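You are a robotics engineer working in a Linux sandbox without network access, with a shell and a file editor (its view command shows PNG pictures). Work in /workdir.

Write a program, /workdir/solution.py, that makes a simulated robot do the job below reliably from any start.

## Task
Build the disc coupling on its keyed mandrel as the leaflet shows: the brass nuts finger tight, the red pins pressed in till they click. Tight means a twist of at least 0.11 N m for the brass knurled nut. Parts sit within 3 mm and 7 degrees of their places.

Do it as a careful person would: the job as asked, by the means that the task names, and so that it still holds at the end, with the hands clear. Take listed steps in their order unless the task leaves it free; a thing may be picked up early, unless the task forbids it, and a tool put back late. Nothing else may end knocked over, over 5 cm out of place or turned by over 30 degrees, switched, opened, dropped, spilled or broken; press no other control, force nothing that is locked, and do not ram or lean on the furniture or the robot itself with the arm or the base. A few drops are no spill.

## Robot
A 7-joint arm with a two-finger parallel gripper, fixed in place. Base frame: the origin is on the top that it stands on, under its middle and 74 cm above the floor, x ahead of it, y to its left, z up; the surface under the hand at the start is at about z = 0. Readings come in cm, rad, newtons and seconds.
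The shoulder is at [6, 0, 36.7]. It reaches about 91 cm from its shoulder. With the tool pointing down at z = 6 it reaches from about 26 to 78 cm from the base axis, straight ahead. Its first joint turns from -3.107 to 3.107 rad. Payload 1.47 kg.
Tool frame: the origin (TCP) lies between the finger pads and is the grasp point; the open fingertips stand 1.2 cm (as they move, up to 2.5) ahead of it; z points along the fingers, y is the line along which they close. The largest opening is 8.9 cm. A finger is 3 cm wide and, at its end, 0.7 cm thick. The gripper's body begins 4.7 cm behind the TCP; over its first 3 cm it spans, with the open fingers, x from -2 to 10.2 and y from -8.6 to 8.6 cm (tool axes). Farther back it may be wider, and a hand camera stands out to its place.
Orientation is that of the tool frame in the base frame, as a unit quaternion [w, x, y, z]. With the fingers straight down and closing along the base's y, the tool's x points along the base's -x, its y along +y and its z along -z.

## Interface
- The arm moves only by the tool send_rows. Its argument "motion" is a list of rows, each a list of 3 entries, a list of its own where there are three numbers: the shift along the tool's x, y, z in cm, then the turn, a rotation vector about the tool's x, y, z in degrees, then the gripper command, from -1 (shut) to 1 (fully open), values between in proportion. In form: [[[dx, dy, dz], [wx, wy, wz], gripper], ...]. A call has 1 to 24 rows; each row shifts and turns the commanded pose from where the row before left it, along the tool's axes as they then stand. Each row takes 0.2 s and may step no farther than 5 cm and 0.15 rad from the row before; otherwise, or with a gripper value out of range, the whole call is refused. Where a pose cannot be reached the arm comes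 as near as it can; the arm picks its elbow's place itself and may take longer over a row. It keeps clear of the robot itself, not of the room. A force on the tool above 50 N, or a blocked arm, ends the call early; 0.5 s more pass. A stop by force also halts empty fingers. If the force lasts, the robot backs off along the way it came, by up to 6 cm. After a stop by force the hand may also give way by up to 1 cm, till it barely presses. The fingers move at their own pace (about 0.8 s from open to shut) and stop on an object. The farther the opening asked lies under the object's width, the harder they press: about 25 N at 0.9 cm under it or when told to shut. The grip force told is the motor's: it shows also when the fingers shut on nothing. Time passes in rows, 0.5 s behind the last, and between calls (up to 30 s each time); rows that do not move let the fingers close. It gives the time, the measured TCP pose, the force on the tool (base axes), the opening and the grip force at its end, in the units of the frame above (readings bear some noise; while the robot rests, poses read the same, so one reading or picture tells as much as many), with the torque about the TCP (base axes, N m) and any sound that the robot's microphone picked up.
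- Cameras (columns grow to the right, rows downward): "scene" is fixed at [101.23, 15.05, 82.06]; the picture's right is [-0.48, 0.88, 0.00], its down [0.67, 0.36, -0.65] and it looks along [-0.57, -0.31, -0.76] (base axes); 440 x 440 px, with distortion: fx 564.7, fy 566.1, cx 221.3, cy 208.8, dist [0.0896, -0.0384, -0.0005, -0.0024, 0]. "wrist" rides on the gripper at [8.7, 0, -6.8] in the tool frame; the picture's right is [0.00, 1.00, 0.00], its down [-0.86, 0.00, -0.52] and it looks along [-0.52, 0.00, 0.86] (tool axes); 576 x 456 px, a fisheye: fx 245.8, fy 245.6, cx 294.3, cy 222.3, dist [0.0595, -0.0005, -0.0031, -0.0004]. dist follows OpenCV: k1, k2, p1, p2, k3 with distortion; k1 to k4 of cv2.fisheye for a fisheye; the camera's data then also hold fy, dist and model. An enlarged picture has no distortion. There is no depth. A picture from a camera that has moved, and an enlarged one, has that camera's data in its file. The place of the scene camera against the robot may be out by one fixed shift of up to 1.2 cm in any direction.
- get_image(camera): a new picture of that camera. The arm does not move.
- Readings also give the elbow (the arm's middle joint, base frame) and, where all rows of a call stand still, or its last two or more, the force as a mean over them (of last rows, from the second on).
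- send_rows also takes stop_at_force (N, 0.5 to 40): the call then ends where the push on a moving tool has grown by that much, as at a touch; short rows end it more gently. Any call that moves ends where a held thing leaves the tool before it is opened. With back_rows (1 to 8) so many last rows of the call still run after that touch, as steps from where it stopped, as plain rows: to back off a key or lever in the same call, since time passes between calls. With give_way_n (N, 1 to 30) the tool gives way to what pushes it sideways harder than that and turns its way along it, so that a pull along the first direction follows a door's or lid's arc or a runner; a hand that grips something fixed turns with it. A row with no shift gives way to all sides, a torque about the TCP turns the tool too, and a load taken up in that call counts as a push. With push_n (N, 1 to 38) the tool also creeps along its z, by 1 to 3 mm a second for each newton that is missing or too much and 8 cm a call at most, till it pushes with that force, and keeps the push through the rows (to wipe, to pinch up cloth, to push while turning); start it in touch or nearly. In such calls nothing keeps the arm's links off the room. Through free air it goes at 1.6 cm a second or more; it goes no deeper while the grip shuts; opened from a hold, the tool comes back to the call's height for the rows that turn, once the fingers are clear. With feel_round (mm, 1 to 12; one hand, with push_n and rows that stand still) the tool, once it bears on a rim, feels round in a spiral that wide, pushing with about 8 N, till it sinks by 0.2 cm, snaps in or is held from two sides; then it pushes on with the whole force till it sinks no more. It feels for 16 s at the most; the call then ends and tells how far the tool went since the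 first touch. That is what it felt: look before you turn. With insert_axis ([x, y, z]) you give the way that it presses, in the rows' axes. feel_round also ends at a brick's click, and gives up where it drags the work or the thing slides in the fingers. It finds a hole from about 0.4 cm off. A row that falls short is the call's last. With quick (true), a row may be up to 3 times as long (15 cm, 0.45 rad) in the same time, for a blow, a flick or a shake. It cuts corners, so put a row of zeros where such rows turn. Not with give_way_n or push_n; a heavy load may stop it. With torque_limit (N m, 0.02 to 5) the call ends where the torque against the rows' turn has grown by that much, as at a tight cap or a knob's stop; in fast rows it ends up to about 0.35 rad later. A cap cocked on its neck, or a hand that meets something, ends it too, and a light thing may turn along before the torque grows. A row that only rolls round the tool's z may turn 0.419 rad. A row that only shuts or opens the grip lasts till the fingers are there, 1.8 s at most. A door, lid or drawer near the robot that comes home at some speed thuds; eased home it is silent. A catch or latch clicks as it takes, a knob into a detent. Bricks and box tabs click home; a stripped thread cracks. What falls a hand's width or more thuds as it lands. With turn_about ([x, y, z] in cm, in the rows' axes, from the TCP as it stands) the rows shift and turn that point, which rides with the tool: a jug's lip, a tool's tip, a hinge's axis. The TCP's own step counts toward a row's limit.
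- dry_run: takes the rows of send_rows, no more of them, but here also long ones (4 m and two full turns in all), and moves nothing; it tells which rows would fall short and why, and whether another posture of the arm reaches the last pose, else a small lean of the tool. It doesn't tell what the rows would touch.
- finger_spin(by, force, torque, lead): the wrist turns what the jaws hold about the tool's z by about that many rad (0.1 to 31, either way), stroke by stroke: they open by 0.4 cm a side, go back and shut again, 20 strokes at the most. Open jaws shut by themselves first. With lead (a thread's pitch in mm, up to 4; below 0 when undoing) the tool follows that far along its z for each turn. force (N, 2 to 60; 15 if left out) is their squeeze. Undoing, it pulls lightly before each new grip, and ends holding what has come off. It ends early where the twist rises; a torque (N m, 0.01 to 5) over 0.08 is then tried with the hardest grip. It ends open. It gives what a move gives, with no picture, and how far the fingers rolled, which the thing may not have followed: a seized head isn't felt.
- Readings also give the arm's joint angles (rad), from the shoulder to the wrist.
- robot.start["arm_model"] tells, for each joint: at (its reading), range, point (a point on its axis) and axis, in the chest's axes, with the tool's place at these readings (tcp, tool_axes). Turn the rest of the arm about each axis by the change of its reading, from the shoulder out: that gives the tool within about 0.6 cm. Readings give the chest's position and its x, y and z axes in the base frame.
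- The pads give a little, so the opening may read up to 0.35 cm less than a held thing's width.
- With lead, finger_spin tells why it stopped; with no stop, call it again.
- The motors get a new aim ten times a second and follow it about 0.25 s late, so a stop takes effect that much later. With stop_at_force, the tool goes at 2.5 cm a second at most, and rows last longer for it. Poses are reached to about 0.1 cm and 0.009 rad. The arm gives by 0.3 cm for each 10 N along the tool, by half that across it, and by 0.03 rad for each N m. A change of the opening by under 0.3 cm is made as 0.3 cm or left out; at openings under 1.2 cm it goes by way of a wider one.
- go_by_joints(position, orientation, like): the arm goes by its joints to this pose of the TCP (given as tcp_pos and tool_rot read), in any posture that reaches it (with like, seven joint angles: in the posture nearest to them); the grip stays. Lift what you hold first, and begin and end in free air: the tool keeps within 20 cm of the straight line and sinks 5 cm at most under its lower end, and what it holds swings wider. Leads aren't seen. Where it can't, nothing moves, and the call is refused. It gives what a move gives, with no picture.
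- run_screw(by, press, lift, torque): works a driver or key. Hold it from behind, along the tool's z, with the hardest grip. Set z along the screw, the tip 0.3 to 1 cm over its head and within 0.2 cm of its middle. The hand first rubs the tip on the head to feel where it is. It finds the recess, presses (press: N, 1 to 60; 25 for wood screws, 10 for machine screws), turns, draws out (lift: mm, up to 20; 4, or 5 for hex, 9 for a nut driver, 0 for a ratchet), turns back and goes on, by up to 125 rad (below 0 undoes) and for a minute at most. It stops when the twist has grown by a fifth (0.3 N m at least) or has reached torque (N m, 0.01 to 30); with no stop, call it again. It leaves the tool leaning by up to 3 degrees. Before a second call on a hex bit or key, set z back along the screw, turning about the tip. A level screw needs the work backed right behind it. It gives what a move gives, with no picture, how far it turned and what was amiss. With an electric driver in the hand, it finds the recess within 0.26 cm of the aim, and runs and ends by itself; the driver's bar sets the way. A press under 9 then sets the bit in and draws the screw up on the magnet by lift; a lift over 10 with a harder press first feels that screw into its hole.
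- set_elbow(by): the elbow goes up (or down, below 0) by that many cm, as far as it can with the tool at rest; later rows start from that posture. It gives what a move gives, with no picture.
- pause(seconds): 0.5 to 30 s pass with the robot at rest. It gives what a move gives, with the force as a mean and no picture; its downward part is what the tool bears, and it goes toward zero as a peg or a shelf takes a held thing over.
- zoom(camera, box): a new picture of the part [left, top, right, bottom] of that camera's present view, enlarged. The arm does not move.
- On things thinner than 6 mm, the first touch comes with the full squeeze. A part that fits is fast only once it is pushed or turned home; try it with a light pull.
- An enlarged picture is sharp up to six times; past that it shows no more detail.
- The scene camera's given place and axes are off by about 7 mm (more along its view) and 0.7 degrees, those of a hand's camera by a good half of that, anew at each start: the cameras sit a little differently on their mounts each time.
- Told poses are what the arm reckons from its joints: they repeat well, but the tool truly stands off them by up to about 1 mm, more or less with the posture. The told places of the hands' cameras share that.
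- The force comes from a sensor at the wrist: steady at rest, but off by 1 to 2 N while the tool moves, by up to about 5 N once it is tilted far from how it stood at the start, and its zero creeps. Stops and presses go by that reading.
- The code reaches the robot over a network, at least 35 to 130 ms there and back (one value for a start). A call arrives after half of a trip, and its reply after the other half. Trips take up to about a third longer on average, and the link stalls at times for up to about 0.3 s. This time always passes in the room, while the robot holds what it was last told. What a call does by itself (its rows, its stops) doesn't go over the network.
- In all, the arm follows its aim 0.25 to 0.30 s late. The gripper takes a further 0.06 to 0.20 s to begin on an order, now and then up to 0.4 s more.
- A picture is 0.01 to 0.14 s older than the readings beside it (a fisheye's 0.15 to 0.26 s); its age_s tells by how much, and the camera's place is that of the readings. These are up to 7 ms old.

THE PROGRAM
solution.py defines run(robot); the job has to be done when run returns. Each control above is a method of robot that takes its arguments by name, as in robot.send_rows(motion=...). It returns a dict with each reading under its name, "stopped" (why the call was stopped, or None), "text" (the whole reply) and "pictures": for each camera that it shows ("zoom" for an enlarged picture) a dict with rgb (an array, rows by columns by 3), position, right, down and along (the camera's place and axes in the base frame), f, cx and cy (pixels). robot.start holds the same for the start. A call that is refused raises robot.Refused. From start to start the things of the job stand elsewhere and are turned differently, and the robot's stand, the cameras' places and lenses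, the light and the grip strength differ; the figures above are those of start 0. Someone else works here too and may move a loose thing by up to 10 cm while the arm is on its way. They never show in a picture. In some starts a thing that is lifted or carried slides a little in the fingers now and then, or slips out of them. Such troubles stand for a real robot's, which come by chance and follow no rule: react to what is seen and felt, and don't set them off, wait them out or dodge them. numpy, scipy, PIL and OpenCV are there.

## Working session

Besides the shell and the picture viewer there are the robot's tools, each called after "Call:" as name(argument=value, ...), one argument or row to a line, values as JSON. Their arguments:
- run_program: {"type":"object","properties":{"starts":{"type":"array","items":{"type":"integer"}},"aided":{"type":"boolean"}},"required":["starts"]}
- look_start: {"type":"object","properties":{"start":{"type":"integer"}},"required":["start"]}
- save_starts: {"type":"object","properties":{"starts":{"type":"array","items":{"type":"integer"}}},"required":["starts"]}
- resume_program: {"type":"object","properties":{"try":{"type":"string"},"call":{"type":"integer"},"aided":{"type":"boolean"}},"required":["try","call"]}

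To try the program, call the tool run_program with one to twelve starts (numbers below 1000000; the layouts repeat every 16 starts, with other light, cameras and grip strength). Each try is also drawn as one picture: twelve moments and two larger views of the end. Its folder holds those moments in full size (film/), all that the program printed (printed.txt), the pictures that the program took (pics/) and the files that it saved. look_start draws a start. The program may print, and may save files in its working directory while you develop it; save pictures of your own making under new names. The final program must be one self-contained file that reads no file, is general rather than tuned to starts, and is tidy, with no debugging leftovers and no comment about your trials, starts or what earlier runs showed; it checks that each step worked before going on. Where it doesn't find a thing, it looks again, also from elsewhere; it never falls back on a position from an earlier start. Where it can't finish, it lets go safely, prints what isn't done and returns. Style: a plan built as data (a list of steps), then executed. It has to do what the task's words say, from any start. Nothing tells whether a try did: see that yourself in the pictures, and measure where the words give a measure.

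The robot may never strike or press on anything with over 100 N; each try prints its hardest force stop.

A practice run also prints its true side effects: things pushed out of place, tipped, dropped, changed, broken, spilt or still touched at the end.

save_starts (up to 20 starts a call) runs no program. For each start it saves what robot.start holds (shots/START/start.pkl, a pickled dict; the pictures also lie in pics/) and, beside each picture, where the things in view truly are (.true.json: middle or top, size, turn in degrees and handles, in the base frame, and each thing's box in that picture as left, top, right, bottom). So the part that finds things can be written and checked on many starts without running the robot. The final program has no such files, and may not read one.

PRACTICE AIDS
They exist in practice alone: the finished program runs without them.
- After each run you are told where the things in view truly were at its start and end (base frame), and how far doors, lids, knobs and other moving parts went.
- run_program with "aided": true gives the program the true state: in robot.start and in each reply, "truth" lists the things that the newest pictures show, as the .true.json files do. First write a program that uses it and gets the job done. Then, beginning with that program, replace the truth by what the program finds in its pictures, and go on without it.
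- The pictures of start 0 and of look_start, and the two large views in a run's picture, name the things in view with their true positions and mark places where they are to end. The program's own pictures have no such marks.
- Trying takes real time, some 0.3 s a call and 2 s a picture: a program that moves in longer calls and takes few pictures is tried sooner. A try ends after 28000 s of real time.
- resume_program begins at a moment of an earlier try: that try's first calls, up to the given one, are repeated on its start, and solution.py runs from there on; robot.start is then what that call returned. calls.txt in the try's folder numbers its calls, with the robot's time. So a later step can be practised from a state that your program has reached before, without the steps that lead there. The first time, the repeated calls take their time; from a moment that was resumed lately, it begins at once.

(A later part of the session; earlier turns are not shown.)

```bash
cd /workdir && ls -la . src dev && wc -l src/*.py && cat src/a_geometry.py src/b_shapes.py
```

```text
.:
total 76
drwxr-xr-x  8 agent agent  4096 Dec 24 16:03 .
drwxr-xr-x 22 root  root   4096 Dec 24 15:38 ..
drwxr-xr-x  2 agent agent  4096 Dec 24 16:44 dev
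-rw-r--r--  1 agent agent   407 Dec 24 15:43 mont.py
drwxr-xr-x  2 agent agent  4096 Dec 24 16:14 pics
drwxr-xr-x 23 agent agent  4096 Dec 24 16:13 runs
drwxr-xr-x 18 agent agent  4096 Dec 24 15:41 shots
-rw-r--r--  1 agent agent 39578 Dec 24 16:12 solution.py
drwxr-xr-x  2 agent agent  4096 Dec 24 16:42 src
drwxr-xr-x  3 agent agent  4096 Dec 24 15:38 start0

dev:
total 15580
drwxr-xr-x 2 agent agent   4096 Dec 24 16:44 .
drwxr-xr-x 8 agent agent   4096 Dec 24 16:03 ..
-rw-r--r-- 1 agent agent 982805 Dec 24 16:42 bench0.pkl
-rw-r--r-- 1 agent agent 982805 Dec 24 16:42 bench1.pkl
-rw-r--r-- 1 agent agent 982631 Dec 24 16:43 bench10.pkl
-rw-r--r-- 1 agent agent 982805 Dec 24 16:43 bench11.pkl
-rw-r--r-- 1 agent agent 982805 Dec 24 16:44 bench12.pkl
-rw-r--r-- 1 agent agent 982805 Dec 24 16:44 bench13.pkl
-rw-r--r-- 1 agent agent 982805 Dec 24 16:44 bench14.pkl
-rw-r--r-- 1 agent agent 982805 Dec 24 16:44 bench15.pkl
-rw-r--r-- 1 agent agent 982805 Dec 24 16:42 bench2.pkl
-rw-r--r-- 1 agent agent 982805 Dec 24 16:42 bench3.pkl
-rw-r--r-- 1 agent agent 982805 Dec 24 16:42 bench4.pkl
-rw-r--r-- 1 agent agent 982805 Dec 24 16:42 bench5.pkl
-rw-r--r-- 1 agent agent 982805 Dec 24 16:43 bench6.pkl
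-rw-r--r-- 1 agent agent 982805 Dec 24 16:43 bench7.pkl
-rw-r--r-- 1 agent agent 982805 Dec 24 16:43 bench8.pkl
-rw-r--r-- 1 agent agent 982805 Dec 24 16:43 bench9.pkl
-rw-r--r-- 1 agent agent   9130 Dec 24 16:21 cal.pkl
-rw-r--r-- 1 agent agent  57908 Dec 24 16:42 core.py
-rw-r--r-- 1 agent agent   1177 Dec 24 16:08 harness.py
-rw-r--r-- 1 agent agent   1401 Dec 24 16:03 k1.py
-rw-r--r-- 1 agent agent    393 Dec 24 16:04 k2.py
-rw-r--r-- 1 agent agent   1046 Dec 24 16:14 k3.py
-rw-r--r-- 1 agent agent    899 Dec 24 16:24 k4.py
-rw-r--r-- 1 agent agent   1749 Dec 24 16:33 k5.py
-rw-r--r-- 1 agent agent   1306 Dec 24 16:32 k6.py
-rw-r--r-- 1 agent agent    186 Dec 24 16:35 k7.py
-rw-r--r-- 1 agent agent   2202 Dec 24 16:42 k8.py
-rw-r--r-- 1 agent agent   1565 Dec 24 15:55 kin0.py
-rw-r--r-- 1 agent agent   2426 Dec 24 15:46 lib0.py
-rw-r--r-- 1 agent agent   1977 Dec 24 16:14 load.py
-rw-r--r-- 1 agent agent   5065 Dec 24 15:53 m1.py
-rw-r--r-- 1 agent agent   1318 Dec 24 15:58 m2.py
-rw-r--r-- 1 agent agent   3424 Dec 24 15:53 meas.py
-rw-r--r-- 1 agent agent  65131 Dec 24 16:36 prof
-rw-r--r-- 1 agent agent   1307 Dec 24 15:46 t1.py
-rw-r--r-- 1 agent agent   2098 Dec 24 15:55 t2.py
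-rw-r--r-- 1 agent agent   2926 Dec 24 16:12 t3.py

src:
total 76
drwxr-xr-x 2 agent agent  4096 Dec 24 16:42 .
drwxr-xr-x 8 agent agent  4096 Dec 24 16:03 ..
-rw-r--r-- 1 agent agent  2290 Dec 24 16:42 a_geometry.py
-rw-r--r-- 1 agent agent 10756 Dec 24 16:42 b_shapes.py
-rw-r--r-- 1 agent agent 12621 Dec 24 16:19 c_vision.py
-rw-r--r-- 1 agent agent  8098 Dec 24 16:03 d_arm.py
-rw-r--r-- 1 agent agent 14050 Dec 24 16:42 e_bench.py
-rw-r--r-- 1 agent agent 10093 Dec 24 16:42 f_plan.py
   88 src/a_geometry.py
  245 src/b_shapes.py
  262 src/c_vision.py
  160 src/d_arm.py
  295 src/e_bench.py
  205 src/f_plan.py
 1255 total
"""Builds the disc coupling on its keyed mandrel.

The hand camera surveys the bench and is calibrated on the mandrel's plate.  Each part is
then located by fitting its known outline to enlarged pictures: on the bench, in the
fingers, and again once it is in place.  Lengths are in cm, angles in rad, and a pose is a
4 x 4 matrix.
"""
from collections import namedtuple
from functools import lru_cache
from itertools import product

import cv2
import numpy as np
from scipy.spatial.transform import Rotation

DEG = np.pi / 180
THIRD = 2 * np.pi / 3
UP = np.array([0.0, 0.0, 1.0])


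class Setback(Exception):
    """An action did not work out; the step may be tried again."""


# ---------------------------------------------------------------- geometry

def frame(position=(0, 0, 0), rotation=np.eye(3)):
    pose = np.eye(4)
    pose[:3, :3], pose[:3, 3] = rotation, position
    return pose


def shift(x=0.0, y=0.0, z=0.0):
    return frame((x, y, z))


def turn(x=0.0, y=0.0, z=0.0):
    return frame(rotation=Rotation.from_rotvec([x, y, z]).as_matrix())


def twist(step):
    """The pose for three shifts followed by a rotation vector."""
    return frame(step[:3], Rotation.from_rotvec(step[3:]).as_matrix())


def untwist(pose):
    return np.concatenate([pose[:3, 3], Rotation.from_matrix(pose[:3, :3]).as_rotvec()])


def inverse(pose):
    return frame(-pose[:3, 3] @ pose[:3, :3], pose[:3, :3].T)


def apply(pose, points):
    return np.asarray(points, float) @ pose[:3, :3].T + pose[:3, 3]


def raised(pose, height):
    return shift(z=height) @ pose


def yaw_of(pose):
    return np.arctan2(pose[1, 0], pose[0, 0])


def wrap(angle, period=2 * np.pi):
    return (angle + period / 2) % period - period / 2


def polar(radius, angle):
    return radius * np.cos(angle), radius * np.sin(angle)


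def gap(first, second):
    """Horizontal distance between two poses."""
    return float(np.hypot(*(first[:2, 3] - second[:2, 3])))


def lean_between(first, second):
    """Angle between the z axes of two poses."""
    return float(np.arccos(np.clip(first[:3, 2] @ second[:3, 2], -1, 1)))


def hand_down(heading, tilt=0.0):
    """Fingers down with the camera towards `heading`; a positive tilt lifts the camera."""
    return turn(z=heading) @ turn(x=np.pi) @ turn(y=tilt)


# ---------------------------------------------------------------- shapes of things

BOLT_CIRCLE = 3.8
PLATE_TOP, MANDREL_TOP = 1.0, 7.4
HUB_HEIGHT, FLANGE, STUD_TOP = 2.8, 0.9, 4.9
BUSH_HEIGHT, NUT_HEIGHT, RING_THICKNESS, RING_HEIGHT = 1.0, 1.6, 0.3, 1.3
PIN_SHANK, PIN_LENGTH = 2.0, 3.2
TALLEST = 27.5
KEY_SIDE = [k * THIRD for k in range(3)]
STUD_SIDE = [np.pi + k * THIRD for k in range(3)]


def disc(radius, cx=0.0, cy=0.0):
    return lambda x, y: np.hypot(x - cx, y - cy) - radius


def slab(x0, x1, y0, y1):
    return lambda x, y: np.maximum(np.maximum(x0 - x, x - x1), np.maximum(y0 - y, y - y1))


def arm_half_width(x):
    return 1.0 + 0.124 * (BOLT_CIRCLE - x)


def spider(first_arm):
    """Signed distance to a hub's three-armed flange."""
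    def distance(x, y):
        radius = np.hypot(x, y)
        along, across = polar(radius, wrap(np.arctan2(y, x) - first_arm, THIRD))
        arm = np.where(along < BOLT_CIRCLE, abs(across) - arm_half_width(along),
                       np.hypot(along - BOLT_CIRCLE, across) - 0.98)
        return np.minimum(arm, radius - 1.9)
    return distance


def ring_radius(angle):
    return np.interp(abs(wrap(angle, np.pi / 3)) / DEG, [0, 3, 6, 9, 12, 15, 18, 21, 24, 30],
                     [4.7, 4.67, 4.57, 4.42, 4.23, 4.1, 4.01, 3.93, 3.89, 3.88])


def ring_blank(x, y):
    radius = np.hypot(x, y)
    return np.maximum(radius - ring_radius(np.arctan2(y, x)), 2.4 - radius)


def curve(points):
    """Edge samples (point and tangent) midway between successive points."""
    points = np.asarray(points, float)
    steps = np.diff(points, axis=0)
    return np.hstack([points[:-1] + steps / 2, steps / np.linalg.norm(steps, axis=1)[:, None]])


def line(start, end, count):
    return curve(np.linspace(start, end, count + 1))


def arc(radius, z, count, centre=(0, 0), start=0.0, end=2 * np.pi):
    angle = start + (end - start) * (np.arange(count) + 0.5) / count
    x, y = polar(radius, angle)
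    return np.column_stack([x + centre[0], y + centre[1], np.full(count, z),
                            -np.sin(angle), np.cos(angle), np.zeros(count)])


def moved(pose, edges):
    return np.hstack([apply(pose, edges[:, :3]), edges[:, 3:] @ pose[:3, :3].T])


def spider_edges(arms, z):
    one = np.vstack([arc(0.98, z, 12, (BOLT_CIRCLE, 0), -1.35, 1.35)]
                    + [line((1.7, side * arm_half_width(1.7), z), (BOLT_CIRCLE, side, z), 9)
                       for side in (-1, 1)])
    return np.vstack([moved(turn(z=angle), one) for angle in arms])


class Shape:
    """Upright prisms (outline, bottom, top) with the edges that pictures show of them.

    `rims` are fixed edges; `barrels` (x, y, radius, bottom, top) are cylinders whose
    outline depends on where the camera is.
    """

    def __init__(self, solids, rims=(), barrels=(), extent=5.3):
        self.solids, self.barrels, self.extent = solids, barrels, extent
        self.rims = np.vstack(rims) if len(rims) else np.zeros((0, 6))
        self._skin = None

    def edges(self, eye):
        found = [self.rims]
        for x, y, radius, bottom, top in self.barrels:
            towards = np.arctan2(eye[1] - y, eye[0] - x)
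            spread = np.arccos(min(1.0, radius / max(np.hypot(eye[0] - x, eye[1] - y), 1e-6)))
            for side in (-1, 1):
                dx, dy = polar(radius, towards + side * spread)
                found.append(line((x + dx, y + dy, bottom), (x + dx, y + dy, top),
                                  int(np.clip(7 * (top - bottom), 4, 14))))
        return np.vstack(found)

    def hides(self, points, eye, margin):
        """Which points the shape, grown by `margin`, hides from the eye (all in its frame)."""
        rays = eye - points
        rise = np.where(abs(rays[:, 2]) < 1e-6, 1e-6, rays[:, 2])
        hidden = np.zeros(len(points), bool)
        for outline, bottom, top in self.solids:
            ends = np.array([bottom - margin - points[:, 2], top + margin - points[:, 2]]) / rise
            near, far = np.clip(np.sort(ends, axis=0), 0, 1)
            along = near[:, None] + (far - near)[:, None] * np.linspace(0, 1, 24) ** 1.6
            distance = outline(points[:, :1] + along * rays[:, :1],
                               points[:, 1:2] + along * rays[:, 1:2])
            hidden |= (far > near) & (distance.min(axis=1) < margin)
        return hidden

    def covers(self, point, margin):
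        """Whether a point lies over or under the shape, grown by `margin`."""
        return any(outline(point[0], point[1]) < margin for outline, _, _ in self.solids)

    @property
    def skin(self):
        """Points that cover the surface."""
        if self._skin is None:
            x, y = np.meshgrid(*[np.arange(-self.extent, self.extent, 0.14)] * 2)
            points = []
            for outline, bottom, top in self.solids:
                distance = outline(x, y)
                for z in np.linspace(bottom, top, int((top - bottom) / 0.14) + 2):
                    keep = (distance < 0.06) & ((distance > -0.1) | (z in (bottom, top)))
                    points.append(np.column_stack([x[keep], y[keep], np.full(keep.sum(), z)]))
            self._skin = np.vstack(points)
        return self._skin


def make_mandrel():
    corners = [(4.8, -5.2), (4.8, 5.2), (-4.8, 5.2), (-4.8, -5.2)]
    bolts = list(product((-3.7, 3.7), (-4.1, 4.1)))
    sides = [line((*corners[k - 1], PLATE_TOP), (*corners[k], PLATE_TOP), 30)[1:-1]
             for k in range(4)]
    return Shape(
        [(slab(-4.8, 4.8, -5.2, 5.2), 0, PLATE_TOP), (disc(1.0), PLATE_TOP, MANDREL_TOP - 0.27),
         (disc(0.8), PLATE_TOP, MANDREL_TOP), (slab(0, 1.3, -0.3, 0.3), PLATE_TOP, MANDREL_TOP - 0.3)]
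        + [(disc(0.62, *bolt), PLATE_TOP, PLATE_TOP + 0.7) for bolt in bolts],
        sides + [arc(0.88, PLATE_TOP + 0.13, 20, bolt) for bolt in bolts]
        + [arc(0.8, MANDREL_TOP, 32), arc(1.0, MANDREL_TOP - 0.27, 32)])


def make_studded_hub():
    studs = [polar(BOLT_CIRCLE, angle) for angle in STUD_SIDE]
    return Shape(
        [(disc(1.9), 0, HUB_HEIGHT), (spider(np.pi), HUB_HEIGHT - FLANGE, HUB_HEIGHT)]
        + [(disc(0.3, *stud), HUB_HEIGHT, STUD_TOP - 0.1) for stud in studs],
        [spider_edges(STUD_SIDE, HUB_HEIGHT), arc(1.03, HUB_HEIGHT, 30, start=0.45, end=5.83)]
        + [arc(1.91, HUB_HEIGHT, 4, start=a - 0.25, end=a + 0.25) for a in KEY_SIDE]
        + [arc(0.205, STUD_TOP, 10, stud) for stud in studs],
        [(*stud, 0.3, HUB_HEIGHT + 0.3, STUD_TOP - 0.2) for stud in studs])


def make_drilled_hub():
    return Shape(
        [(disc(1.9), 0, HUB_HEIGHT), (spider(0), 0, FLANGE)],
        [spider_edges(KEY_SIDE, FLANGE), arc(1.03, HUB_HEIGHT, 30, start=0.45, end=5.83),
         arc(1.89, HUB_HEIGHT, 48)]
        + [arc(0.33, FLANGE, 14, polar(BOLT_CIRCLE, angle)) for angle in KEY_SIDE],
        [(0, 0, 1.9, FLANGE + 0.3, HUB_HEIGHT - 0.1)])


def make_ring():
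    bushes = [polar(BOLT_CIRCLE, angle) for angle in KEY_SIDE]
    angle = np.linspace(0, 2 * np.pi, 121)
    outline = curve(np.column_stack([*polar(ring_radius(angle), angle), np.zeros(121)]))
    return Shape(
        [(ring_blank, 0, RING_THICKNESS)]
        + [(disc(0.7, *bush), 0, RING_HEIGHT) for bush in bushes],
        [moved(shift(z=z), edges) for z in (0, RING_THICKNESS)
         for edges in (outline, arc(2.4, 0, 44))]
        + [arc(0.335, RING_THICKNESS, 14, polar(BOLT_CIRCLE, a)) for a in STUD_SIDE]
        + [arc(0.685, RING_HEIGHT, 24, bush) for bush in bushes]
        + [arc(0.33, RING_HEIGHT - 0.07, 12, bush) for bush in bushes])


def make_sleeve(radius, height, bore):
    return Shape([(disc(radius), 0, height)],
                 [arc(radius - 0.015, height, 40), arc(bore, height - 0.06, 20),
                  arc(radius - 0.015, 0, 28), arc(bore, 0.06, 20)],
                 [(0, 0, radius, 0.1, height - 0.1)], extent=0.9)


def make_pin():
    """The tip is at the origin and the head is up."""
    return Shape([(disc(0.3), 0.35, PIN_SHANK), (disc(0.7), PIN_SHANK, PIN_LENGTH - 0.1),
                  (disc(0.6), PIN_SHANK, PIN_LENGTH), (disc(0.17), 0, 0.35)],
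                 [arc(0.7, PIN_SHANK, 40), arc(0.7, PIN_LENGTH - 0.1, 28),
                  arc(0.6, PIN_LENGTH, 28), arc(0.17, 0, 12)],
                 [(0, 0, 0.3, 0.4, PIN_SHANK - 0.05),
                  (0, 0, 0.7, PIN_SHANK + 0.05, PIN_LENGTH - 0.15)], extent=0.8)


def make_block(height):
    corners = [(2, -5.8, height), (2, 5.8, height), (-2, 5.8, height), (-2, -5.8, height)]
    return Shape([(slab(-2, 2, -5.8, 5.8), 0, height)],
                 [line(corners[k - 1], corners[k], 36 if k % 2 else 14) for k in range(4)],
                 extent=6.3)


SHAPES = {"nut block": make_block(1.0), "pin block": make_block(2.4), "mandrel": make_mandrel(), "studded hub": make_studded_hub(),
          "drilled hub": make_drilled_hub(), "flex ring": make_ring(),
          "spacer bush": make_sleeve(0.7, BUSH_HEIGHT, 0.33),
          "brass nut": make_sleeve(0.785, NUT_HEIGHT, 0.31), "red pin": make_pin()}

MAX_OPENING, FINGER_HALF_WIDTH = 8.9, 1.52


def tip_depth(opening):
    """How far the fingertips stand ahead of the TCP."""
    return float(np.interp(opening, [0, 1.5, 2.2, 3, 4, 5.5, 6.8, 7.5, 8.9],
                           [2.4, 2.48, 2.5, 2.47, 2.4, 2.16, 1.89, 1.71, 1.2]))


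def hand_boxes(opening):
    """Boxes (x0, x1, y0, y1, z0, z1) in the tool frame: eight of the fingers, then the rest."""
    tip, half = tip_depth(opening), opening / 2
    finger = [(FINGER_HALF_WIDTH, 0, 0.7, 4, 0), (1.05, 0.7, 1.35, 4, 0.9),
              (1.45, 0.3, 2.2, 6.5, 3.7), (1.0, 2.2, min(5.3, 8.7 - half), 9, 5.4)]
    boxes = [(-wide, wide, *sorted((side * (half + inner), side * (half + outer))),
              tip - back, tip - front)
             for wide, inner, outer, back, front in finger for side in (-1, 1)]
    return boxes + [(-2.3, 3.0, -5.1, 5.1, -9, -4.7), (-3.8, 3.8, -5, 5, -22, -9),
                    (-5.6, -3.2, -1.8, 1.8, -12, -8.3), (7.6, 11, -1.6, 1.6, -10, -6.6),
                    (3.8, 7.6, -0.6, 0.6, -12.5, -9)]


def hand_shape(opening):
    return Shape([(slab(*box[:4]), *box[4:]) for box in hand_boxes(opening)[:9]])


@lru_cache
def hand_points(opening):
    """Points on the surface of the fingers, and on that of the rest of the hand."""
    clouds = []
    for index, box in enumerate(hand_boxes(opening)):
        spacing = 0.3 if index < 4 else 1.0
        axes = [np.linspace(low, high, int((high - low) / spacing) + 2)
                for low, high in zip(box[::2], box[1::2])]
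        points = np.stack(np.meshgrid(*axes), axis=-1).reshape(-1, 3)
        clouds.append(points[((points == box[::2]) | (points == box[1::2])).any(axis=1)])
    return np.vstack(clouds[:4]), np.vstack(clouds[4:])
```

```bash
cd /workdir && cat src/c_vision.py src/d_arm.py
```

```text
# ---------------------------------------------------------------- pictures

Body = namedtuple("Body", "shape pose")
Fit = namedtuple("Fit", "pose quality")


def sample(image, pixels):
    """The image's values at an array of (column, row) places."""
    flat = np.asarray(pixels, np.float32).reshape(-1, 2)
    padded = np.zeros((-(-len(flat) // 512) * 512 or 512, 2), np.float32)
    padded[:len(flat)] = flat
    values = cv2.remap(image, padded.reshape(-1, 512, 2), None, cv2.INTER_LINEAR,
                       borderMode=cv2.BORDER_REPLICATE)
    return values.reshape(len(padded), -1)[:len(flat)].reshape(pixels.shape[:-1] + image.shape[2:])


def chroma(rgb):
    """Red against green and blue against green, whatever the brightness."""
    return (rgb[..., ::2] - rgb[..., 1:2]) / (rgb.sum(axis=-1, keepdims=True) + 0.06)


def edge_features(rgb):
    return np.dstack([(rgb.mean(axis=2) + 0.02) ** 0.6, 1.2 * chroma(rgb)]).astype(np.float32)


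def edge_field(features, floor):
    """Edge strength (0 to 1) times the cosine and sine of twice the gradient's angle."""
    dx, dy = (cv2.Sobel(features, cv2.CV_32F, *order, scale=1 / 8) for order in ((1, 0), (0, 1)))
    xx, yy, xy = (dx * dx).sum(axis=2), (dy * dy).sum(axis=2), (dx * dy).sum(axis=2)
    return np.dstack([xx - yy, 2 * xy]) / (xx + yy + floor ** 2)[..., None]


class Mount:
    """By how much a camera truly stands off its told pose."""

    def __init__(self):
        self.error = np.eye(4)


class Shot:
    """A picture with its camera and, for the hand camera, the hand that shows in it."""

    def __init__(self, picture, mount, hand=None):
        self.lens = {key: value for key, value in picture.items() if key != "rgb"}
        self.rgb = np.asarray(picture["rgb"], np.float32) / 255
        axes = np.column_stack([picture["right"], picture["down"], picture["along"]])
        self.told = frame(picture["position"], Rotation.from_matrix(axes).as_matrix())
        self.mount, self.hand = mount, hand
        self.smooth = cv2.GaussianBlur(self.rgb, (0, 0), 0.8)
        self.features = edge_features(self.smooth)

    @property
    def pose(self):
        return self.told @ self.mount.error

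    @property
    def eye(self):
        return self.pose[:3, 3]

    def project(self, points, camera=None):
        local = apply(inverse(self.pose if camera is None else camera), points)
        lens, flat, depth = self.lens, local[..., :2], local[..., 2:]
        if lens.get("model") == "fisheye":
            radius = np.linalg.norm(flat, axis=-1, keepdims=True) + 1e-9
            angle = np.minimum(np.arctan2(radius, depth), 1.5)
            flat = flat * angle * np.polyval([*lens["dist"][::-1], 1], angle ** 2) / radius
        else:
            flat = flat / np.maximum(depth, 1e-3)
            if lens.get("model") == "radial":
                square = np.minimum((flat ** 2).sum(axis=-1, keepdims=True), 1.0)
                flat = flat * (1 + square * (lens["dist"][0] + square * lens["dist"][1]))
        return flat * [lens["f"], lens.get("fy", lens["f"])] + [lens["cx"], lens["cy"]]

    def contains(self, pixels, border=3):
        height, width = self.rgb.shape[:2]
        inside = ((pixels > border) & (pixels < [width - 1 - border, height - 1 - border]))
        inside = inside.all(axis=-1)
        if self.lens.get("model") == "fisheye":
            centre = [self.lens["cx"], self.lens["cy"]]
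            inside &= np.linalg.norm(pixels - centre, axis=-1) < 1.05 * self.lens["f"]
        return inside

    def scale(self, point):
        """Pixels per cm at a point."""
        local = apply(inverse(self.pose), point)
        fisheye = self.lens.get("model") == "fisheye"
        return self.lens["f"] / max(np.linalg.norm(local) if fisheye else local[2], 1.0)

    def sees(self, points, others=()):
        seen = self.contains(self.project(points))
        for shape, pose in [*others, *([self.hand] if self.hand else [])]:
            back = inverse(pose)
            seen &= ~shape.hides(apply(back, points), apply(back, self.eye), 0.03)
        return seen

    def visible_edges(self, body, others=()):
        """The body's edge samples, in its own frame, that nothing hides."""
        eye = apply(inverse(body.pose), self.eye)
        edges = body.shape.edges(eye)
        edges = edges[~body.shape.hides(edges[:, :3], eye, -0.03)]
        return edges[self.sees(apply(body.pose, edges[:, :3]), others)]

    def outline(self, edges):
        """Where edge samples fall in the picture, and their normals there."""
        pixels = self.project(edges[..., :3])
        along = self.project(edges[..., :3] + 0.01 * edges[..., 3:]) - pixels
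        along /= np.linalg.norm(along, axis=-1, keepdims=True) + 1e-12
        return pixels, along[..., ::-1] * [1, -1]

    def nearest_edges(self, pixels, normals, reach):
        """Offset along each normal to the most likely edge, and that edge's contrast."""
        steps = np.arange(-reach - 2, reach + 3)
        places = pixels[:, None] + steps[:, None] * normals[:, None]
        beside = (normals[:, ::-1] * [1, -1])[:, None]
        profile = sum(sample(self.features, places + k * beside) for k in (-1.5, 0, 1.5)) / 3
        slope = np.linalg.norm(profile[:, 2:] - profile[:, :-2], axis=-1)
        before, middle, after = slope[:, :-2], slope[:, 1:-1], slope[:, 2:]
        peaks = (middle >= before) & (middle >= after)
        merit = peaks * np.sqrt(middle) * np.exp(-1.4 * (steps[2:-2] / reach) ** 2)
        best = np.arange(len(pixels)), merit.argmax(axis=1)
        bend = np.minimum(before[best] - 2 * middle[best] + after[best], -1e-6)
        offset = steps[2:-2][best[1]] + np.clip(0.5 * (before[best] - after[best]) / bend, -1, 1)
        return offset, middle[best] * peaks[best]


Match = namedtuple("Match", "shot points targets normals weights scale")


def match_edges(body, shot, others, reach):
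    """Pairs the body's visible edge samples with edges up to `reach` cm from them."""
    edges = shot.visible_edges(body, others)
    scale = shot.scale(body.pose[:3, 3])
    pixels, normals = shot.outline(moved(body.pose, edges))
    offset, contrast = shot.nearest_edges(pixels, normals, max(3, int(reach * scale)))
    return Match(shot, edges[:, :3], pixels + offset[:, None] * normals, normals,
                 np.clip((contrast - 0.012) / 0.04, 0, 1), scale)


def misses(match, pose, camera=None):
    """How far, in pixels, the samples lie from their edges."""
    pixels = match.shot.project(apply(pose, match.points), camera)
    return ((pixels - match.targets) * match.normals).sum(axis=1)


def support(matches, pose):
    """The share of the edge samples that lie on a clear edge."""
    hits = np.concatenate([(abs(misses(m, pose)) < max(1.0, 0.03 * m.scale)) * m.weights
                           for m in matches])
    return float(hits.sum() / max(len(hits), 25))


def robust_step(residuals, weights, noise, value, spread):
    """Re-weighted least squares about `value`, whose prior is zero give or take `spread`."""
    base = residuals(value)
    slopes = np.column_stack([(residuals(value + step) - base) / 1e-4
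                              for step in 1e-4 * np.eye(len(value))])
    change = np.zeros(len(value))
    for _ in range(5):
        trust = weights / (1 + ((base + slopes @ change) / noise) ** 2) / (4 * noise) ** 2
        weighted = slopes.T * trust
        change = np.linalg.solve(weighted @ slopes + np.diag(spread ** -2.0),
                                 -weighted @ base - value / spread ** 2)
    return value + change


def refine(body, shots, spread, others=(), pivot=None, start=None, reach=0.2):
    """Fits a body's pose to pictures.

    The pose may differ from `body.pose` by about `spread`: shifts along and turns about the
    axes of the frame `pivot`.  The search begins at `start`.
    """
    pivot = frame(body.pose[:3, 3]) if pivot is None else pivot
    spread, rest = np.asarray(spread, float), inverse(pivot) @ body.pose

    def pose_at(value):
        return pivot @ twist(value) @ rest

    value = np.zeros(6) if start is None else untwist(inverse(pivot) @ start @ inverse(rest))
    for span in np.geomspace(reach, 0.05, 5):
        matches = [match_edges(Body(body.shape, pose_at(value)), s, others, span) for s in shots]
        noise = np.concatenate([np.full(len(m.points), max(0.5, span * m.scale / 5))
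                                for m in matches])
        value = robust_step(lambda v: np.concatenate([misses(m, pose_at(v)) for m in matches]),
                            np.concatenate([m.weights for m in matches]), noise, value, spread)
    return Fit(pose_at(value), support(matches, pose_at(value)))


def best_guesses(body, shot, pivot, ranges, others=(), count=4):
    """Tries a grid of poses about `pivot` and returns the best, unlike each other.

    `ranges` maps an axis (0 to 2 shifts, 3 to 5 turns) to its half range and step.
    """
    axes = [np.arange(-int(half / step + 0.5), int(half / step + 0.5) + 1) * step
            for half, step in (ranges.get(axis, (0, 1)) for axis in range(6))]
    steps = np.array([ranges.get(axis, (0, 1))[1] for axis in range(6)])
    edges = shot.visible_edges(body, others)
    if len(edges) < 10:
        return [body.pose]
    rest = inverse(pivot) @ body.pose
    edges = moved(rest, edges[::len(edges) // 160 + 1])
    blur = max(0.7, 0.5 * min(ranges[a][1] for a in ranges if a < 3) * shot.scale(pivot[:3, 3]))
    field = cv2.GaussianBlur(edge_field(shot.features, 0.012), (0, 0), blur)
    shifts = np.array(list(product(*axes[:3])))
    values, scores = [], []
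    for rotation in product(*axes[3:]):
        turned = moved(pivot @ turn(*rotation), edges)
        normals = shot.outline(turned)[1]
        wanted = np.column_stack([normals[:, 0] ** 2 - normals[:, 1] ** 2, 2 * normals.prod(1)])
        pixels = shot.project(turned[:, :3] + (shifts @ pivot[:3, :3].T)[:, None])
        scores.append((sample(field, pixels) * wanted).sum(axis=2).mean(axis=1))
        values.append(np.hstack([shifts, np.tile(rotation, (len(shifts), 1))]))
    values, scores, guesses = np.vstack(values), np.concatenate(scores), []
    for _ in range(count):
        value = values[scores.argmax()]
        guesses.append(pivot @ twist(value) @ rest)
        scores[(abs(values - value) / steps).max(axis=1) < 1.5] = -1
    return guesses


def locate(body, shots, ranges, spread, others=(), pivot=None):
    """A coarse search in the first picture, then the best fit to all of them."""
    pivot = frame(body.pose[:3, 3]) if pivot is None else pivot
    fits = [refine(body, shots, spread, others, pivot, guess, reach=1.3 * ranges[0][1] + 0.02)
            for guess in best_guesses(body, shots[0], pivot, ranges, others)]
    return max(fits, key=lambda fit: fit.quality)


def locate_plate(plate, shot, reach):
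    ranges = {0: (reach, 0.25), 1: (reach, 0.25), 2: (1.5, 0.5), 5: (4 * reach * DEG, 2.5 * DEG)}
    return locate(Body(SHAPES["mandrel"], plate), [shot], ranges, [3, 3, 2, 0.02, 0.02, 1])


def calibrate(mount, plate, shots):
    """Fits the camera's mounting error and the plate's place together to several views."""
    shape, spread = SHAPES["mandrel"], np.array([0.5] * 3 + [0.01] * 3 + [5, 5, 0.005, 1e-3, 1e-3, 1])
    fits = [(shot, locate_plate(plate, shot, 1.5)) for shot in shots]
    views = [(shot, fit.pose) for shot, fit in fits if fit.quality > 0.5]
    if len(views) < 2:
        raise Setback("the mandrel's plate is not in clear view")
    value = np.concatenate([untwist(mount.error), np.zeros(6)])

    def residuals(v):
        return np.concatenate([misses(m, plate @ twist(v[6:]), m.shot.told @ twist(v[:6]))
                               for m in matches])

    matches = [match_edges(Body(shape, pose), shot, (), 0.06) for shot, pose in views]
    for noise in (20, 5, 1.5, 0.8, 0.6, 0.6):
        value = robust_step(residuals, np.concatenate([m.weights for m in matches]), noise,
                            value, spread)
        mount.error, pose = twist(value[:6]), plate @ twist(value[6:])
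        if noise < 1:
            matches = [match_edges(Body(shape, pose), shot, (), 0.1) for shot, _ in views]
    return Fit(shift(*pose[:2, 3]) @ turn(z=yaw_of(pose)), support(matches, pose))


def brightness(shots, points, others=()):
    """Median brightness of those of the points that the pictures show; None if too few."""
    values = np.concatenate([sample(shot.smooth, shot.project(points)).mean(axis=1)
                             [shot.sees(points, others)] for shot in shots])
    return float(np.median(values)) if len(values) >= 3 else None


# ---------------------------------------------------------------- the arm

class Kinematics:
    """The arm's model, for many postures at once."""

    def __init__(self, start):
        model, chest = start["arm_model"], np.array(start["chest position"])
        self.rest = np.array(model["at"])
        self.low, self.high = np.array(model["range"]).T + [[0.06], [-0.06]]
        self.points = np.array(model["point"]) + chest
        self.axes = np.array(model["axis"]) / np.linalg.norm(model["axis"], axis=1)[:, None]
        self.tool = frame(np.array(model["tcp"]) + chest,
                          Rotation.from_matrix(np.array(model["tool_axes"]).T).as_matrix())
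        self.shoulder = self.points[1]

    def forward(self, joints):
        """Tool poses, and a point on and the direction of each joint's axis."""
        rotation, offset = np.tile(np.eye(3), (len(joints), 1, 1)), np.zeros((len(joints), 3))
        points, axes = [], []
        for point, axis, angle in zip(self.points, self.axes, (joints - self.rest).T):
            points.append(rotation @ point + offset)
            axes.append(rotation @ axis)
            rotation = rotation @ Rotation.from_rotvec(angle[:, None] * axis).as_matrix()
            offset = points[-1] - rotation @ point
        poses = np.tile(np.eye(4), (len(joints), 1, 1))
        poses[:, :3, :3], poses[:, :3, 3] = rotation, offset
        return poses @ self.tool, np.stack(points, axis=1), np.stack(axes, axis=1)

    def descend(self, targets, joints, rounds=40):
        """Damped least squares from the given postures; also tells which arrived."""
        joints = np.clip(joints, self.low, self.high)
        for _ in range(rounds):
            poses, points, axes = self.forward(joints)
            turns = targets[:, :3, :3] @ poses[:, :3, :3].transpose(0, 2, 1)
            error = np.hstack([(targets[:, :3, 3] - poses[:, :3, 3]) / 30,
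                               Rotation.from_matrix(turns).as_rotvec()])
            if abs(error).max() < 1e-4:
                break
            slopes = np.concatenate([np.cross(axes, poses[:, None, :3, 3] - points) / 30, axes], 2)
            ease = np.tile([1, 1, 0.3, 1, 0.7, 1, 1], (len(joints), 1))
            for _ in range(2):
                eased = slopes * ease[..., None]
                normal = eased.transpose(0, 2, 1) @ eased + 4e-4 * np.eye(6)
                step = (eased @ np.linalg.solve(normal, error[..., None]))[..., 0] * ease
                ease = ease * ~(((joints <= self.low) & (step < 0))
                                | ((joints >= self.high) & (step > 0)))
            step /= np.maximum(1, abs(step).max(axis=1) / 0.4)[:, None]
            joints = np.clip(joints + step, self.low, self.high)
        return joints, np.linalg.norm(error, axis=1) < 2e-3

    def strain(self, joints):
        """How far a posture is from an easy one: elbow up, joints well within their ranges."""
        room = np.minimum(joints - self.low, self.high - joints)
        return (abs(joints[..., 2]) + 0.3 * abs(joints[..., 4])
                + 3 * np.clip(0.3 - room, 0, None).sum(axis=-1)
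                + 3 * np.clip(0.8 - joints[..., 3], 0, None))

    def solve(self, targets):
        """The easiest posture for each pose, and its strain (infinite if out of reach)."""
        targets = np.asarray(targets)
        wrist = targets[:, :3, 3] - 22 * targets[:, :3, 2] - self.shoulder
        bearing = np.arctan2(wrist[:, 1], wrist[:, 0])
        heading = np.arctan2(targets[:, 0, 1], -targets[:, 1, 1])
        seeds = np.tile([0, 0.3, 0, 2.1, 0, 0.7, 0], (3, len(targets), 1))
        seeds[..., 0] = bearing
        seeds[..., 6] = wrap(bearing - heading + np.array([[0], [0.9], [-0.9]]))
        joints, arrived = self.descend(np.tile(targets, (3, 1, 1)), seeds.reshape(-1, 7))
        strain = np.where(arrived, self.strain(joints), np.inf).reshape(3, -1)
        best = strain.argmin(axis=0), np.arange(len(targets))
        return joints.reshape(3, -1, 7)[best], strain[best]

    def follow(self, target, joints):
        """The posture near `joints` that reaches the pose, or None."""
        joints, arrived = self.descend(target[None], np.array([joints], float))
        return joints[0] if arrived[0] else None


class Arm:
    """The robot's controls, in terms of poses, with its latest readings."""

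    def __init__(self, robot):
        self.robot, self.model = robot, Kinematics(robot.start)
        self.mount, self.grip, self.sounds = Mount(), 1.0, []
        self.note(robot.start)
        wide = Shot(robot.start["pictures"]["wrist"], self.mount)
        self.wide, self.camera = wide, inverse(self.pose) @ wide.told

    def note(self, reply):
        w, x, y, z = reply["tool_rot"]
        self.pose = frame(reply["tcp_pos"], Rotation.from_quat([x, y, z, w]).as_matrix())
        self.joints, self.opening = np.array(reply["joint angles"]), reply["opening"]
        self.force = np.array(reply.get("mean force", reply["wrist_force"]))
        self.reply = reply
        return reply

    def command(self, name, **arguments):
        try:
            return self.note(getattr(self.robot, name)(**arguments))
        except self.robot.Refused as refusal:
            raise Setback(f"{name} was refused: {refusal}") from None

    def rows(self, start, target, step):
        """Rows along the straight line between two poses."""
        change = untwist(inverse(start) @ target)
        count = int(np.ceil(max(np.linalg.norm(change[:3]) / step,
                                np.linalg.norm(change[3:]) / 0.12, 1)))
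        turns = Rotation.from_rotvec(np.arange(count)[:, None] * change[3:] / count)
        return [[offset.tolist(), (change[3:] / count / DEG).tolist(), self.grip]
                for offset in turns.inv().apply(change[:3] / count)]

    def still(self, count):
        return [[[0, 0, 0], [0, 0, 0], self.grip]] * count

    def glide(self, target, step=2.0, **options):
        """Moves in a straight line; tells whether it got there without being stopped."""
        rows = self.rows(self.pose, target, step)
        for first in range(0, len(rows), 24):
            if self.command("send_rows", motion=rows[first:first + 24], **options)["stopped"]:
                return False
        return True

    def can_glide(self, target):
        rows = self.rows(self.pose, target, 5.0)
        return len(rows) <= 24 and not self.robot.dry_run(motion=rows).get("would fall short")

    def swing(self, target, joints):
        x, y, z, w = Rotation.from_matrix(target[:3, :3]).as_quat().tolist()
        reply = self.command("go_by_joints", position=target[:3, 3].tolist(),
                             orientation=[w, x, y, z], like=np.asarray(joints).tolist())
        if reply["stopped"]:
            raise Setback(f"the arm was stopped on its way: {reply['stopped']}")

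    def jaws(self, opening):
        self.grip = float(np.clip(2 * opening / MAX_OPENING - 1, -1, 1))
        self.command("send_rows", motion=self.still(1))

    def settle(self):
        self.command("pause", seconds=0.5)

    def hand(self):
        return Body(hand_shape(self.opening), self.pose)

    def picture(self):
        return Shot(self.robot.get_image(camera="wrist")["pictures"]["wrist"], self.mount,
                    self.hand())

    def close_up(self, points, margin=0.5):
        """An enlarged picture that takes in the points and `margin` cm round them."""
        camera = self.pose @ self.camera @ self.mount.error
        points = np.reshape(points, (-1, 3))
        pixels = self.wide.project(points, camera)
        border = margin * self.wide.lens["f"] / np.linalg.norm(points[0] - camera[:3, 3])
        half = np.clip(np.ptp(pixels, axis=0).max() / 2 + border, 46, 165)
        size = np.array(self.wide.rgb.shape[1::-1])
        centre = np.clip((pixels.min(axis=0) + pixels.max(axis=0)) / 2, half, size - half)
        box = [int(value) for value in (*(centre - half), *(centre + half))]
        return Shot(self.robot.zoom(camera="wrist", box=box)["pictures"]["zoom"], self.mount,
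                    self.hand())
```

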